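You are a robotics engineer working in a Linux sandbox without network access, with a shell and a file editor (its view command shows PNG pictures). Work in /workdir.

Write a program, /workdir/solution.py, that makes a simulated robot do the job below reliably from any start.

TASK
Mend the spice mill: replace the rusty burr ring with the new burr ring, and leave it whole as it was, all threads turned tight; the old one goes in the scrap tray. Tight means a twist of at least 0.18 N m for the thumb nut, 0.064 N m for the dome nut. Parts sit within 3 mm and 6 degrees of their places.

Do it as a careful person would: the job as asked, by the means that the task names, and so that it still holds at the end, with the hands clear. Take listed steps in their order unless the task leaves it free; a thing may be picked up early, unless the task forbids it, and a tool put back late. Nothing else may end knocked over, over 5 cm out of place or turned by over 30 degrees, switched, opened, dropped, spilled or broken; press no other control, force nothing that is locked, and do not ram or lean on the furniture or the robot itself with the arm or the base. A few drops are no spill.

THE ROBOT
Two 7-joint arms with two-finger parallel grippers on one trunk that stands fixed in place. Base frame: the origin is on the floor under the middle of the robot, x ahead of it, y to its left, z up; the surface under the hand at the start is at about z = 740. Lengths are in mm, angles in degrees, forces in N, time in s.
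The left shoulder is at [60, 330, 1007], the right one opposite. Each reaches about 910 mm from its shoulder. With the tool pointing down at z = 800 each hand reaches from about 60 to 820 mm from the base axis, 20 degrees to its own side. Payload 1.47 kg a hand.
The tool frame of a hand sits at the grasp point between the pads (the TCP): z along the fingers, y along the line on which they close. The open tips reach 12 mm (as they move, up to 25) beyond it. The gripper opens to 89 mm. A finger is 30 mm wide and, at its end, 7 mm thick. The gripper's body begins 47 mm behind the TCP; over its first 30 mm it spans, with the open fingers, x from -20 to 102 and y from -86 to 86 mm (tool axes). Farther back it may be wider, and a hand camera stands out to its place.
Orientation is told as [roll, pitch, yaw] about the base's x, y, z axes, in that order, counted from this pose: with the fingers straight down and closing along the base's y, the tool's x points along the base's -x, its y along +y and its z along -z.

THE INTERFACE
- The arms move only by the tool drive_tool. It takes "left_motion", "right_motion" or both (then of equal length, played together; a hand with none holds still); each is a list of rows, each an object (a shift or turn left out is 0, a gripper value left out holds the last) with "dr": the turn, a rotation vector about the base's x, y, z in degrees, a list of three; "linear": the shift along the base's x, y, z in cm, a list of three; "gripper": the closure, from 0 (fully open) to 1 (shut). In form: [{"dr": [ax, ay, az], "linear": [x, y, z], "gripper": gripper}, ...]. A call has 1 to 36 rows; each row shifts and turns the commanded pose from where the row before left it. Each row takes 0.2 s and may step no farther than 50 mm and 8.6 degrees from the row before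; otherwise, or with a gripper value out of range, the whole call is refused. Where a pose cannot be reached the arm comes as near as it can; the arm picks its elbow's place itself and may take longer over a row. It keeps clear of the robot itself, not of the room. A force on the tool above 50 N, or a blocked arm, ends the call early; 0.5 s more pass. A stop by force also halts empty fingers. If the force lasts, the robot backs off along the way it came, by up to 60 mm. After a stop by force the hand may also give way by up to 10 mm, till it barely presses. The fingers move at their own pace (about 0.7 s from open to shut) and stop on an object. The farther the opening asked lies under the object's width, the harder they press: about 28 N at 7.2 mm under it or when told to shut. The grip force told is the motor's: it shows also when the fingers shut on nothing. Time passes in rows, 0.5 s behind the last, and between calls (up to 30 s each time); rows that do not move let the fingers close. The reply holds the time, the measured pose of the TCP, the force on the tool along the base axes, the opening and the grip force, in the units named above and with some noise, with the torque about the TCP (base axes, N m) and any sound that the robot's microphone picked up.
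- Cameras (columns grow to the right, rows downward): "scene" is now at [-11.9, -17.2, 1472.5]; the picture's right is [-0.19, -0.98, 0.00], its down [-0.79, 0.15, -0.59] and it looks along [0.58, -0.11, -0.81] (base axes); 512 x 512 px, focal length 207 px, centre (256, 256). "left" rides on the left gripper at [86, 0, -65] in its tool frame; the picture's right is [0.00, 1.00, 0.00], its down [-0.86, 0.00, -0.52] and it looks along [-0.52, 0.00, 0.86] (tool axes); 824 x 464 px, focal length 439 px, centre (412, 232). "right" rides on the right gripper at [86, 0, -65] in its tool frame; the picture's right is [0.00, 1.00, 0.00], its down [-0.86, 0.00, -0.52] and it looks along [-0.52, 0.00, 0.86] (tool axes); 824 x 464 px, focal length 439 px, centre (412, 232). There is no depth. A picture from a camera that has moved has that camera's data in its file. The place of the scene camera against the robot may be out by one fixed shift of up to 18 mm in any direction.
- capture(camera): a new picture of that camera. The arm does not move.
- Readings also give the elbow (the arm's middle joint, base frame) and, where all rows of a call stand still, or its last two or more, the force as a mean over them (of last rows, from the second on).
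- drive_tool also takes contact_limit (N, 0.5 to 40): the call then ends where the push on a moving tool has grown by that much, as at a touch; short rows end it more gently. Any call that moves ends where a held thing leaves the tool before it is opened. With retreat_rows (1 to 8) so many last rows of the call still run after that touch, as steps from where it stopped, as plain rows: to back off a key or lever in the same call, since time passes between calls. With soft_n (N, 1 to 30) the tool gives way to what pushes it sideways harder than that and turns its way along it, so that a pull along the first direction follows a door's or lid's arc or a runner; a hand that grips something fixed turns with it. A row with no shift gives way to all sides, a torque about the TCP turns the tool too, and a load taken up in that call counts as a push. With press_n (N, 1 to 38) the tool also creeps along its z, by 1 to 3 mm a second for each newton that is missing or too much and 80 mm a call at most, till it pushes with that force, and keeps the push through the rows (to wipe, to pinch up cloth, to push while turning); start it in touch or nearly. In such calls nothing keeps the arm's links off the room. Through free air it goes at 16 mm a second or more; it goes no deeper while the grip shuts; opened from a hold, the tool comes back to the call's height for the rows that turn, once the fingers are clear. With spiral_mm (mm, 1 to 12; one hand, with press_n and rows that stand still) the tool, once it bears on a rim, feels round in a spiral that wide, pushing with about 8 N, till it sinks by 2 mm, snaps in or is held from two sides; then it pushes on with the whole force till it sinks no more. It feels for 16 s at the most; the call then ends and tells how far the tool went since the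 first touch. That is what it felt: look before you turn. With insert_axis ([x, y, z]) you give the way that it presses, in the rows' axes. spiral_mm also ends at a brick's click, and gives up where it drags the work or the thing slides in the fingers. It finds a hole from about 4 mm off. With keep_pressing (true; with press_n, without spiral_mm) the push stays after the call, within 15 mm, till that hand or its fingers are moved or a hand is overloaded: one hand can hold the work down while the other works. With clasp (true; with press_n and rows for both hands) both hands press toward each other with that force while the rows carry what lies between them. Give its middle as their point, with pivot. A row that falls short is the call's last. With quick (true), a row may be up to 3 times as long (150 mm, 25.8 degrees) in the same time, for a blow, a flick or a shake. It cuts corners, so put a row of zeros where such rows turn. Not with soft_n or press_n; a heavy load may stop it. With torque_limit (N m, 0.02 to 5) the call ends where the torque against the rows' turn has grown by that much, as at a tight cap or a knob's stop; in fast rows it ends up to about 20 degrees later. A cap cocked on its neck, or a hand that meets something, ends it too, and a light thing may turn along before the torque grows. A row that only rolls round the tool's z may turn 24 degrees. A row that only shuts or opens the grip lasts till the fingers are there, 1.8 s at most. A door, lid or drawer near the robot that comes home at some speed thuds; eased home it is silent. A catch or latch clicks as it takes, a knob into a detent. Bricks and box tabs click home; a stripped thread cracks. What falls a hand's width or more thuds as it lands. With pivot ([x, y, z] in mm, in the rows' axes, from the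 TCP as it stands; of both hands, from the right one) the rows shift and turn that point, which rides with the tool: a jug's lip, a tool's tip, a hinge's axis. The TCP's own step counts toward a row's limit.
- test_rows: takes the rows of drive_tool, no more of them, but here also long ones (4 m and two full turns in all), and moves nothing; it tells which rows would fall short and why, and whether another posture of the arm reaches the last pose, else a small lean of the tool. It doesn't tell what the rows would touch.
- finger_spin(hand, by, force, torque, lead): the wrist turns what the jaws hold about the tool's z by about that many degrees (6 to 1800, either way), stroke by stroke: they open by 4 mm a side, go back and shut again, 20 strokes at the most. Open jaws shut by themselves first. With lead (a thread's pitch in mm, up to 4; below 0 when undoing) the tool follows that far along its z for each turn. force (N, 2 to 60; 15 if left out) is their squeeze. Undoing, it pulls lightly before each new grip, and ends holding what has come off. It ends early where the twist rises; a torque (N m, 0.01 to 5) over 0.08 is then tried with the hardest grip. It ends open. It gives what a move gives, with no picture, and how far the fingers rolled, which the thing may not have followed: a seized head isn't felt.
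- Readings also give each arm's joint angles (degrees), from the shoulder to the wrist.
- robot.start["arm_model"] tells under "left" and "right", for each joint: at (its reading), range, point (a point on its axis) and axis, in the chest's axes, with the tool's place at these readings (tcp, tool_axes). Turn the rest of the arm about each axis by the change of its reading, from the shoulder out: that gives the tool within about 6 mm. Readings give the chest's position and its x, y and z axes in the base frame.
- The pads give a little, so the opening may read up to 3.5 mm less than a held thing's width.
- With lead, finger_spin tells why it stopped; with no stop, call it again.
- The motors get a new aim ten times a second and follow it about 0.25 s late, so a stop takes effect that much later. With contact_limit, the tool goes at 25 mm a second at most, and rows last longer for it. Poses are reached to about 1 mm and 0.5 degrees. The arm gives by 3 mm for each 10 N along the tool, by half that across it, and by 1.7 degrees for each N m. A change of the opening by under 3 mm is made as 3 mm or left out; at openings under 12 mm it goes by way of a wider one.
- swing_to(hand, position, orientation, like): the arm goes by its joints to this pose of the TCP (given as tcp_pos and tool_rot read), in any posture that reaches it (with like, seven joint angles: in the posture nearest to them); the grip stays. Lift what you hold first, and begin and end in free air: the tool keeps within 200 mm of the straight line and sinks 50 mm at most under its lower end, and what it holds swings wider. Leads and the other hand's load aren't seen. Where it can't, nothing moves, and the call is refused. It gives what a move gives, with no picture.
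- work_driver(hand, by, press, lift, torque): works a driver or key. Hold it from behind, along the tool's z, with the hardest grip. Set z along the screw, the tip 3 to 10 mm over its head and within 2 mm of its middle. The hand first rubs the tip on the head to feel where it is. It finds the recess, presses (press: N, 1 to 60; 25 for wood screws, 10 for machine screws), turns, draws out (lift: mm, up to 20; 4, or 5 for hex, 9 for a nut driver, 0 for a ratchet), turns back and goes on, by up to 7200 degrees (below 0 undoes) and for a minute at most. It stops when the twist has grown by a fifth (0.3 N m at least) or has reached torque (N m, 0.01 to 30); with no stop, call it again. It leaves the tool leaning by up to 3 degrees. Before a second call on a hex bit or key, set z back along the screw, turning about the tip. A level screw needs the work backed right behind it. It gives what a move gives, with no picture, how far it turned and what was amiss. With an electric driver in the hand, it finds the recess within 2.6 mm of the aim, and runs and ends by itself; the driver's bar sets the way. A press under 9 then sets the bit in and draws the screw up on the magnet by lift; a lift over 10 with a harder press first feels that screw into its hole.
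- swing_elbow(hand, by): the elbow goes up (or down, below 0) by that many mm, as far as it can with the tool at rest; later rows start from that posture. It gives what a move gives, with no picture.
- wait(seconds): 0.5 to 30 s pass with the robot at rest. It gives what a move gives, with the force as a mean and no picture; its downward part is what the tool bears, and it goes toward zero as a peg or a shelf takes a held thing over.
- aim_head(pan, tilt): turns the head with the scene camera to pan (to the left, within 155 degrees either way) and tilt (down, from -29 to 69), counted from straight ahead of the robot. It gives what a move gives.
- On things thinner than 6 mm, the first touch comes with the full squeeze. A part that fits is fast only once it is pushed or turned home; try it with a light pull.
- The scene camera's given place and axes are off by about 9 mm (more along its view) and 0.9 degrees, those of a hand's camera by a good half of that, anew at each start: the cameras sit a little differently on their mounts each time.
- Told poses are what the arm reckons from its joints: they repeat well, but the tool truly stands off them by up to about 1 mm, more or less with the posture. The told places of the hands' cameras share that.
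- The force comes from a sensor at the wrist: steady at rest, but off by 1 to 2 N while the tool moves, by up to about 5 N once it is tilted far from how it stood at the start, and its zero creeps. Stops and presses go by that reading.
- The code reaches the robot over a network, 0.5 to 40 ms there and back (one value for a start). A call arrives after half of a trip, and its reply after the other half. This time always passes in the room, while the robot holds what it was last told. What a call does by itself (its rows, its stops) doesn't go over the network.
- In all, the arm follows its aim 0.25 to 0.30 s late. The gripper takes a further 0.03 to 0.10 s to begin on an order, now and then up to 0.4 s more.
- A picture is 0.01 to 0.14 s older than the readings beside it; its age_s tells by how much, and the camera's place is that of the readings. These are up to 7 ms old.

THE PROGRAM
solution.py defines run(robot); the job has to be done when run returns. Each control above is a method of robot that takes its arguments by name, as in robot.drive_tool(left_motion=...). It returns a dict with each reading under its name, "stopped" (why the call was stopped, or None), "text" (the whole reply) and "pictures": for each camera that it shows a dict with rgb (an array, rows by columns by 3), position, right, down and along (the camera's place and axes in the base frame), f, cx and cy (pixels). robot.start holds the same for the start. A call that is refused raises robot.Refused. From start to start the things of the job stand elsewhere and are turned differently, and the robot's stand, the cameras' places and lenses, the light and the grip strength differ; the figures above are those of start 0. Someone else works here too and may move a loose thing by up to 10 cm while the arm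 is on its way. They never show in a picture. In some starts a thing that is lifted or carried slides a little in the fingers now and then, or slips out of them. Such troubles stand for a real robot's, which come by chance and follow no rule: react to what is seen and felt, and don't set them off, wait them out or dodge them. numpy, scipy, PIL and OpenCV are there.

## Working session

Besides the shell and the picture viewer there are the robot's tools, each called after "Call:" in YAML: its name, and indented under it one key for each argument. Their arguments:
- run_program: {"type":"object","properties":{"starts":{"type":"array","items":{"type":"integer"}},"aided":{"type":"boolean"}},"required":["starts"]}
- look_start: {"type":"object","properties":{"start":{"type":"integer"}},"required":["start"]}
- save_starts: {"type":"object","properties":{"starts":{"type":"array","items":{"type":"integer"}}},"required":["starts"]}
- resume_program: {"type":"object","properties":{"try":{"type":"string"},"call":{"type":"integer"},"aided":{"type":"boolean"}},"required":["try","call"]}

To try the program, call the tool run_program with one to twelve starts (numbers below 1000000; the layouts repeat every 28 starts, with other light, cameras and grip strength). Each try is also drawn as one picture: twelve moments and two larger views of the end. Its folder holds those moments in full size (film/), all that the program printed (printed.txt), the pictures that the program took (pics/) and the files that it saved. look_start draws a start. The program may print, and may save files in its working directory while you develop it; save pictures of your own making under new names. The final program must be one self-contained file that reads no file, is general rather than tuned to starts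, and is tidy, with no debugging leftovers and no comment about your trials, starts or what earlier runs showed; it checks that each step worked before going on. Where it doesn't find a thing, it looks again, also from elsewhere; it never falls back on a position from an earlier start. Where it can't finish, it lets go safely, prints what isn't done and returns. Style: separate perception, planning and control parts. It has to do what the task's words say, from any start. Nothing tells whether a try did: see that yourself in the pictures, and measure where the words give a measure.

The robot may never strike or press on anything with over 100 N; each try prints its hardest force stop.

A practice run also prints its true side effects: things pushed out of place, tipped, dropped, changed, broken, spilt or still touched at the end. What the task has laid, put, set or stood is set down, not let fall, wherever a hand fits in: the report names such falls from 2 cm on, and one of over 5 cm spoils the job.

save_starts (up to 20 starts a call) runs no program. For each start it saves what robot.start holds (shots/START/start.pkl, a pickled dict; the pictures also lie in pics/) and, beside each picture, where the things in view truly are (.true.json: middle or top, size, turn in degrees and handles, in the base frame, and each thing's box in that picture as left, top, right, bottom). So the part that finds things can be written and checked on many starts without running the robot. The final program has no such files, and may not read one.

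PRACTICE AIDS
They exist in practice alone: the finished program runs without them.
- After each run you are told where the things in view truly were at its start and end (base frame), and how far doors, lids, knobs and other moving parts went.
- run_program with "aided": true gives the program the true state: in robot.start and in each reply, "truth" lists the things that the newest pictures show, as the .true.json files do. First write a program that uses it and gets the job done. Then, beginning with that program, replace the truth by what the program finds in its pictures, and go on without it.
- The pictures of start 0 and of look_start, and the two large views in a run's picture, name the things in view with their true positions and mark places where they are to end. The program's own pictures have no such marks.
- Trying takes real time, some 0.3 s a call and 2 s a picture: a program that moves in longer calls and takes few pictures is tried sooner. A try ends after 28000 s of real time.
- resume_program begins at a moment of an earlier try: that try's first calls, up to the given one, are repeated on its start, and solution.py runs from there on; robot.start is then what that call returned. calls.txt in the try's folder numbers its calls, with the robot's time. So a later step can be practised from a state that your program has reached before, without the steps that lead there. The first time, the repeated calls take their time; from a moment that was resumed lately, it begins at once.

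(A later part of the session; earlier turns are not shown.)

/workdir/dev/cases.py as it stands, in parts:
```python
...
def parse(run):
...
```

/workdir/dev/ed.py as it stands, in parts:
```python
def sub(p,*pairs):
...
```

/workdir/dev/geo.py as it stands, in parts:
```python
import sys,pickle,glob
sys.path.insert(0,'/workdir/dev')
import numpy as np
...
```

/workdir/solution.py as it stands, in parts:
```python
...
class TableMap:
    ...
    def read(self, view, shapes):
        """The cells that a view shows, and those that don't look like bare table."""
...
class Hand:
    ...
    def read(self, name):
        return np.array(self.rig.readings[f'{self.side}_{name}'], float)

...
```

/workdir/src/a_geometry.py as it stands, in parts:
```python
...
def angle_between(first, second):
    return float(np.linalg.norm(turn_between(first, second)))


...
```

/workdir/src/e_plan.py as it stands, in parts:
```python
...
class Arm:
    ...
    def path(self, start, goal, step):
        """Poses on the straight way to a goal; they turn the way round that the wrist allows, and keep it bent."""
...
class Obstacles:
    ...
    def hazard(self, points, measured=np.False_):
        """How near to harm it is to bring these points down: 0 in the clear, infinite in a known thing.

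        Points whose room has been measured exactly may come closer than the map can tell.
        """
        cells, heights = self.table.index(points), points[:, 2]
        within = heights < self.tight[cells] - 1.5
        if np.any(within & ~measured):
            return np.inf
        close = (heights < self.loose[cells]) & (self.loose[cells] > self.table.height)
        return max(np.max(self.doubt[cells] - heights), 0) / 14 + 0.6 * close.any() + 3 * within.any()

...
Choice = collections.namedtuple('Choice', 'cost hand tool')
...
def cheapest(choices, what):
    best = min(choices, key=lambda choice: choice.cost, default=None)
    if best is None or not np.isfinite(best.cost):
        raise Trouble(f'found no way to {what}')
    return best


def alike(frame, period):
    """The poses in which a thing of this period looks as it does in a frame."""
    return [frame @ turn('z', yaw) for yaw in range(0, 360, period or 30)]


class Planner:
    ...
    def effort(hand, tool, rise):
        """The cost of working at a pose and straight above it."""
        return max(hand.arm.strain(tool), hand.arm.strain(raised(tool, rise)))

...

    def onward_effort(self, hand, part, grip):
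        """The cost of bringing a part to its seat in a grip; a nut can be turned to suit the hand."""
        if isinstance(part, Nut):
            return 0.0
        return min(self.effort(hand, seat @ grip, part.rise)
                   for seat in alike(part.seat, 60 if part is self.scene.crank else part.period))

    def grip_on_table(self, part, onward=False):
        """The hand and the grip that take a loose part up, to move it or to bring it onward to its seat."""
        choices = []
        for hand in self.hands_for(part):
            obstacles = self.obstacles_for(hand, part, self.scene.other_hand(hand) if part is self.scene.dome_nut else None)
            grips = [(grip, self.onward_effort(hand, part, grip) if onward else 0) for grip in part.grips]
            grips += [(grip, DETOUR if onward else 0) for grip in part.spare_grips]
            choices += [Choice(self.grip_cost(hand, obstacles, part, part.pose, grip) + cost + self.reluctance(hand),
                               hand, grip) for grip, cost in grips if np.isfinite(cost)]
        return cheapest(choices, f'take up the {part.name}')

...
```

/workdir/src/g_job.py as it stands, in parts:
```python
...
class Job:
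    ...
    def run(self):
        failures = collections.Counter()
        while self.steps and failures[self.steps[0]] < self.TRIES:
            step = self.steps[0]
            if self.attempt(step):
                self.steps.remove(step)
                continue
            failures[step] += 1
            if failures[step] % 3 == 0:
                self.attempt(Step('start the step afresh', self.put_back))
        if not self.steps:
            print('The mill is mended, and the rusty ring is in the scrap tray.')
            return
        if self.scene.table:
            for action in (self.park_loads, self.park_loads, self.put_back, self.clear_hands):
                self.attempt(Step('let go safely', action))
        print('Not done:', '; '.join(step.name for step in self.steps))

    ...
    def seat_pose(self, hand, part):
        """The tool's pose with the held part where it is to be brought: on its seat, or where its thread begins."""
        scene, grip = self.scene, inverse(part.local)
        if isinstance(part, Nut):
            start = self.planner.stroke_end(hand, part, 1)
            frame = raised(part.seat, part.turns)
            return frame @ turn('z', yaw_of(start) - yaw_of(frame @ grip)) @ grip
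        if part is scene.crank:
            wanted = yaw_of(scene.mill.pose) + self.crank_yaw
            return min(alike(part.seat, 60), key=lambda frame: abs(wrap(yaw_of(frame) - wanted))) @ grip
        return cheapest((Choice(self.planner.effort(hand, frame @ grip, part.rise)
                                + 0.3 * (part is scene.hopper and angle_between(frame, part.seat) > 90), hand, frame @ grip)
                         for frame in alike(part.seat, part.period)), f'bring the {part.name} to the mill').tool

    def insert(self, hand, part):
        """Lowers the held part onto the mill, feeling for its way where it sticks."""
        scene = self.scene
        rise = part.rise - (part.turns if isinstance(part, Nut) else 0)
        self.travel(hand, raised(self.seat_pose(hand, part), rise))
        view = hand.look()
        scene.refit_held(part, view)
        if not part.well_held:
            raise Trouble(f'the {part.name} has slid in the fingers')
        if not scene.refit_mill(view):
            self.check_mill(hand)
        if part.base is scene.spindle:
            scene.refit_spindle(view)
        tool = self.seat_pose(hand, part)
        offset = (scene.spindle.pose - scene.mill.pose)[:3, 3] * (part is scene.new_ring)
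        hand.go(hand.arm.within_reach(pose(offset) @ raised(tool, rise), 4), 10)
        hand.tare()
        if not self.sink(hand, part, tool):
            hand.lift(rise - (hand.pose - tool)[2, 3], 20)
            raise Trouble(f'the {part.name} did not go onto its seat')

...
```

```bash
cd /workdir; cat > /tmp/e.py <<'EOF'
import sys; sys.path.insert(0,'/workdir/dev')
from ed import sub
sub('src/e_plan.py',
("""        if np.any(within & ~measured):
""","""        if np.any(within & ~measured) or heights.min() < self.table.height - 1.5:
"""),
(("    def onward_effort(self, hand, part, grip):","    def grip_on_table("),
'''    def seatings(self, hand, part, grip):
        """The ways to bring a part to its seat in a grip; the hopper should face as it did."""
        scene = self.scene
        return [Choice(self.effort(hand, frame @ grip, part.rise)
                       + 3 * (part is scene.hopper and angle_between(frame, part.seat) > 90), hand, frame @ grip)
                for frame in alike(part.seat, 60 if part is scene.crank else part.period)]

    def onward_effort(self, hand, part, grip):
        """The cost of bringing a part to its seat in a grip; a nut can be turned to suit the hand."""
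        return 0.0 if isinstance(part, Nut) else min(seating.cost for seating in self.seatings(hand, part, grip))

'''))
sub('src/g_job.py',
("failures[step] % 3 == 0","failures[step] % 4 == 0"),
(("        return cheapest((Choice(self.planner.effort(hand, frame @ grip, part.rise)","    def insert("),
"""        return cheapest(self.planner.seatings(hand, part, grip), f'bring the {part.name} to the mill').tool

"""))
EOF
python /tmp/e.py && ./build.sh final && cd dev && (timeout 560 python t12.py $(seq 0 13) > /tmp/a.txt 2>&1 & timeout 560 python t12.py $(seq 14 27) > /tmp/b.txt 2>&1; wait); cat /tmp/a.txt /tmp/b.txt | cut -c1-420
```

```text
2502 solution.py
0 m[555. -30.] r[173. -19.]|Wl hold0.6|do l [128.  56.] y-156 c0.3|cr l [ -56. -136.] y30 c0.1|th l [136. 104.] y81 c0.0|th l [120.   8.] y-189 c1.4|ho l [-168.   24.] y-180 c0.0|old l y90 c0.2 tray y60|new l y-237 c1.1 L40|ho0.0|th1.4|th0.0|cr0.1|do0.4|11s
1 m[555.  20.] r[262.  15.]|Wl hold0.3|do l [128.  40.] y-152 c0.0|cr l [-120. -120.] y-180 c0.0|th l [128.  -8.] y-159 c1.1|th l [144.  88.] y81 c0.0|ho r [ 168. -104.] y-180 c0.9|old l y90 c0.6 tray y-125|new l y-236 c0.3 L48|ho0.9|th0.0|th1.1|cr0.0|do0.2|22s
2 m[555. 170.] r[  26. -134.]|Wl hold0.0|do l [128. 104.] y-138 c0.0|cr l [ 128. -104.] y-150 c0.0|th l [-144.   32.] y-129 c0.4|th l [-168.   72.] y-249 c0.5|ho l [160.   0.] y-180 c0.0|old l y90 c0.8 tray y60|new l y-141 c2.2 L40|ho0.0|th0.5|th0.5|cr0.0|do0.0|12s
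3 m[605.  20.] r[133.  49.]|Wl hold0.0|do l [112. 120.] y-270 c0.0|cr l [-152.   96.] y-150 c0.2|th l [ -40. -120.] y51 c0.6|th l [   8. -112.] y-249 c1.0|ho l [-144. -128.] y-165 c0.0|old l y90 c0.6 tray y-107|new l y-180 c4.6 L14|ledge [-40.  40.   0.] l y90 c0.2 L48|ho0.0|th1.1|th0.8|cr0.2|do0.0|18s
4 m[655. -30.] r[157. -42.]|Wr hold0.0|do r [  72. -136.] y-123 c0.1|cr r [  -8. -136.] y-210 c0.7|th l [ -96. -128.] y21 c0.6|th l [-80. 120.] y81 c0.6|ho r [-176.   80.] y-180 c0.0|old l y90 c0.2 tray y56|new r y-195 c4.5 L29|ledge [-40.  40.   0.] l y90 c0.0 L48|ho0.9|th1.6|th1.0|cr0.7|do0.1|9s
5 m[605. 170.] r[-143.  -14.]|Wl hold0.0|do l [112. 120.] y-256 c0.0|cr l [-152.   64.] y-150 c0.3|th l [128. -56.] y-159 c0.7|th l [ -64. -128.] y51 c0.0|ho l [152.  32.] y-180 c0.9|old l y-150 c0.6 tray y56|new l y-109 c1.2 L40|ho0.9|th0.0|th0.7|cr0.3|do0.0|22s
6 m[605.  20.] r[216.  54.]|Wl hold0.0|do l [128.  72.] y-150 c0.9|cr l [ -56. -136.] y30 c0.1|th l [120. 120.] y-249 c0.2|th l [  32. -112.] y-249 c1.6|ho l [-168.   64.] y-180 c0.0|old l y90 c0.4 tray y71|new l y-164 c0.2 L40|ho0.0|th1.7|th0.2|cr0.1|do1.1|12s
7 m[605. -30.] r[222. -39.]|Wl hold0.3|do l [112. 112.] y-153 c0.6|cr l [ -72. -128.] y30 c0.0|th l [-192. -136.] y-129 c0.0|th l [-152. -136.] y21 c0.6|ho l [-160.   88.] y-180 c0.0|old l y90 c0.4 tray y-124|new r y-121 c3.1 L40|ho0.6|th0.6|th0.0|cr0.0|do0.6|10s
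8 m[655. 170.] r[170. -90.]|Wl hold0.1|do l [104. 120.] y-255 c0.5|cr l [ -72. -128.] y30 c0.0|th l [-168. -136.] y-99 c0.0|th l [  48. -128.] y-219 c1.2|ho l [-160.   88.] y-180 c0.0|old l y90 c0.6 tray y64|new l y-162 c0.2 L40|ho0.0|th1.9|th0.0|cr0.0|do1.2|15s
9 m[555.  20.] r[ 127. -101.]|Wl hold0.3|do l [ 80. 128.] y-242 c0.0|cr l [-120. -128.] y-180 c0.0|th l [-176.   72.] y-99 c0.3|th l [-128.   72.] y-249 c0.8|ho l [160.  40.] y-180 c0.9|old l y90 c1.1 tray y57|new l y-226 c4.1 L14|ledge [-40.  40.   0.] l y90 c0.5 L48|ho0.9|th0.8|th0.3|cr0.0|do0.0|26s
10 m[605. 170.] r[163. -42.]|Wl hold0.0|do l [128.  40.] y-166 c0.0|cr l [  72. -128.] y-210 c0.2|th l [ -80. -136.] y21 c0.0|th l [136.  96.] y81 c0.0|ho l [-168.   56.] y-180 c0.0|old l y-150 c0.6 tray y78|new l y-219 c4.0 L14|ledge [-40.  40.   0.] l y90 c0.5 L48|ho0.0|th0.0|th0.0|cr0.2|do1.7|13s
11 m[655. -30.] r[138. 123.]|Wr hold0.0|do r [  72. -136.] y-123 c0.1|cr r [  -8. -136.] y-210 c0.7|th l [ -72. -136.] y-159 c1.6|th l [-80. 120.] y81 c0.6|ho r [-176.   64.] y-180 c0.0|old l y90 c0.5 tray y86|new l y-215 c3.8 L40|ho0.9|th1.6|th4.5|cr0.7|do0.1|10s
12 m[605. 120.] r[156.  30.]|Wl hold0.0|do l [120. 104.] y-141 c0.0|cr l [-120. -128.] y-180 c0.0|th l [120. -40.] y-189 c0.8|th l [  48. -128.] y-219 c0.6|ho l [-152.   96.] y-180 c0.0|old l y90 c0.6 tray y-109|new l y-261 c0.7 L40|ho0.0|th1.2|th0.8|cr0.0|do0.0|14s
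13 m[555.  20.] r[191. -68.]|Wl hold0.3|do l [128.  40.] y-152 c0.0|cr l [144.  -0.] y-150 c1.6|th l [144.  88.] y-99 c0.0|th l [ -56. -128.] y51 c0.8|ho l [-168.   32.] y-180 c0.0|old l y90 c0.4 tray y60|new l y-163 c0.1 L40|ho0.0|th0.6|th0.0|cr1.6|do0.2|12s
14 m[605.  20.] r[158.  11.]|Wl hold0.0|do l [128.  88.] y-120 c0.8|cr l [ -72. -128.] y30 c0.0|th l [  24. -112.] y-249 c1.4|th l [ 88. 128.] y-249 c0.0|ho l [-168.   80.] y-180 c0.0|old l y90 c0.3 tray y-140|new l y-178 c4.1 L21|ledge [-40.  40.   0.] l y90 c0.2 L48|ho0.0|th0.2|th1.5|cr0.0|do0.8|12s
15 m[505. 170.] r[212.  64.]|Wl hold0.0|do l [144.  32.] y-140 c0.0|cr l [  56. -136.] y-210 c0.1|th l [-144.   56.] y-129 c0.7|th l [ -88. -128.] y21 c0.2|ho l [176. -64.] y-180 c0.0|old l y90 c1.0 tray y-132|new l y-238 c0.4 L40|ho0.0|th0.2|th1.3|cr0.1|do0.4|9s
16 m[705. 170.] r[155.  25.]|Wl hold0.3|do l [ 56. 120.] y-134 c2.5|cr l [ -56. -136.] y30 c0.1|th l [ -96. -104.] y21 c0.8|th l [-80. 120.] y81 c0.6|ho l [-176.   48.] y-180 c0.0|old l y90 c0.3 tray y71|new l y-209 c5.2 L29|ledge [-40.  40.   0.] l y90 c0.0 L48|ho0.9|th1.3|th1.9|cr0.1|do5.1|12s
17 m[605. 120.] r[  4. 152.]|Wl hold0.0|do l [128.  88.] y-111 c0.0|cr l [136.  32.] y-180 c0.9|th l [128. -32.] y-159 c1.0|th l [  48. -128.] y-219 c0.6|ho l [-168.   72.] y-180 c0.0|old l y90 c0.5 tray y-149|new l y89 c4.0 L0|ledge [-40.  40.   0.] l y90 c0.4 L48|ho0.0|th1.2|th1.0|cr0.9|do0.4|19s
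18 m[655. 120.] r[-147.  -22.]|Wl hold0.1|do l [104. 120.] y-259 c0.6|cr l [ -56. -136.] y30 c0.1|th l [-216.    0.] y-159 c0.2|th l [  32. -112.] y-249 c1.3|ho l [-160.   88.] y-180 c0.0|old l y90 c0.3 tray y60|new l y-111 c0.4 L40|ho0.0|th1.4|th0.2|cr0.1|do0.9|12s
19 m[655. -30.] r[-207.   -2.]|Wr hold0.0|do r [  72. -136.] y-123 c0.1|cr r [-136.   24.] y-0 c0.5|th l [-144.  -16.] y-99 c0.6|th l [ -88. -128.] y21 c0.6|ho r [-152.  112.] y-180 c0.0|old l y90 c0.1 tray y56|new r y-60 c0.4 L40|ho0.9|th0.6|th0.6|cr0.5|do0.1|10s
20 m[555.  20.] r[ 138. -111.]|Wl hold0.3|do l [112. 120.] y88 c0.0|cr l [-120. -128.] y-180 c0.0|th l [-160.   72.] y-99 c0.3|th l [  48. -128.] y-219 c1.0|ho l [160.  32.] y-180 c1.0|old l y90 c0.6 tray y-110|new l y-250 c1.0 L40|ho1.0|th1.6|th0.3|cr0.0|do0.0|20s
21 m[555. 120.] r[ 127. -128.]|Wl hold0.0|do l [144. -56.] y37 c0.3|cr l [-144.   40.] y30 c0.4|th l [ -88. -128.] y21 c0.0|th l [  56. -136.] y-219 c0.0|ho l [168.  40.] y-180 c0.2|old l y-150 c0.7 tray y51|new l y-256 c0.7 L40|ho0.2|th0.6|th0.0|cr0.4|do2.6|13s
22 m[505.  70.] r[168. -99.]|Wl hold0.1|do l [128.  96.] y-120 c0.0|cr l [  72. -128.] y-210 c0.0|th l [-144.   64.] y-129 c0.4|th l [ -88. -128.] y21 c0.0|ho l [160.   8.] y-180 c0.0|old l y90 c0.8 tray y-129|new l y-171 c0.9 L40|ho0.0|th0.0|th0.4|cr0.0|do0.0|11s
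23 m[605. 120.] r[150.   2.]|Wl hold0.0|do l [128.  88.] y-111 c0.0|cr l [ -72. -128.] y30 c0.0|th l [-176. -128.] y-99 c0.0|th l [  48. -128.] y-219 c0.6|ho l [-152.   96.] y-180 c0.0|old l y90 c0.6 tray y-124|new l y-167 c4.0 L14|ledge [-40.  40.   0.] l y90 c0.4 L48|ho0.0|th1.2|th0.0|cr0.0|do0.4|12s
24 m[555. 120.] r[237. -19.]|Wl hold0.0|do l [152.  -8.] y-113 c0.0|cr l [128. -72.] y-240 c0.3|th l [-120. -128.] y-99 c0.0|th l [  80. -128.] y-219 c0.0|ho l [160.  80.] y-180 c0.0|old l y-150 c0.7 tray y-121|new l y-144 c0.1 L40|ho0.0|th0.0|th0.0|cr0.3|do1.5|11s
25 m[555. 170.] r[155.  70.]|Wl hold0.0|do l [104. 120.] y-258 c0.0|cr l [-152.   48.] y-120 c0.4|th l [  64. -136.] y-129 c0.0|th l [ -72. -128.] y21 c0.6|ho l [168. -64.] y-180 c0.6|old l y90 c0.9 tray y79|new l y-98 c2.2 L40|ho0.6|th0.6|th0.6|cr0.4|do0.0|24s
26 m[655.  70.] r[  -6. -125.]|Wl hold0.0|do l [104. 120.] y-264 c0.9|cr l [ -80. -136.] y-210 c0.7|th l [-224. -144.] y-129 c0.0|th l [-48. 128.] y51 c1.6|ho l [-160.   80.] y-180 c0.0|old l y90 c0.9 tray y60|new l y-135 c2.7 L40|ho0.5|th4.1|th0.0|cr0.7|do0.9|11s
27 m[555.  20.] r[223.   9.]|Wl hold0.3|do l [128.  40.] y-152 c0.0|cr l [ -72. -128.] y30 c0.0|th l [128. -24.] y-159 c0.7|th l [144.  88.] y81 c0.0|ho l [-168.   80.] y-180 c0.0|old l y90 c0.5 tray y60|new l y-169 c0.3 L40|ho0.0|th0.0|th0.7|cr0.0|do0.2|13s
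```

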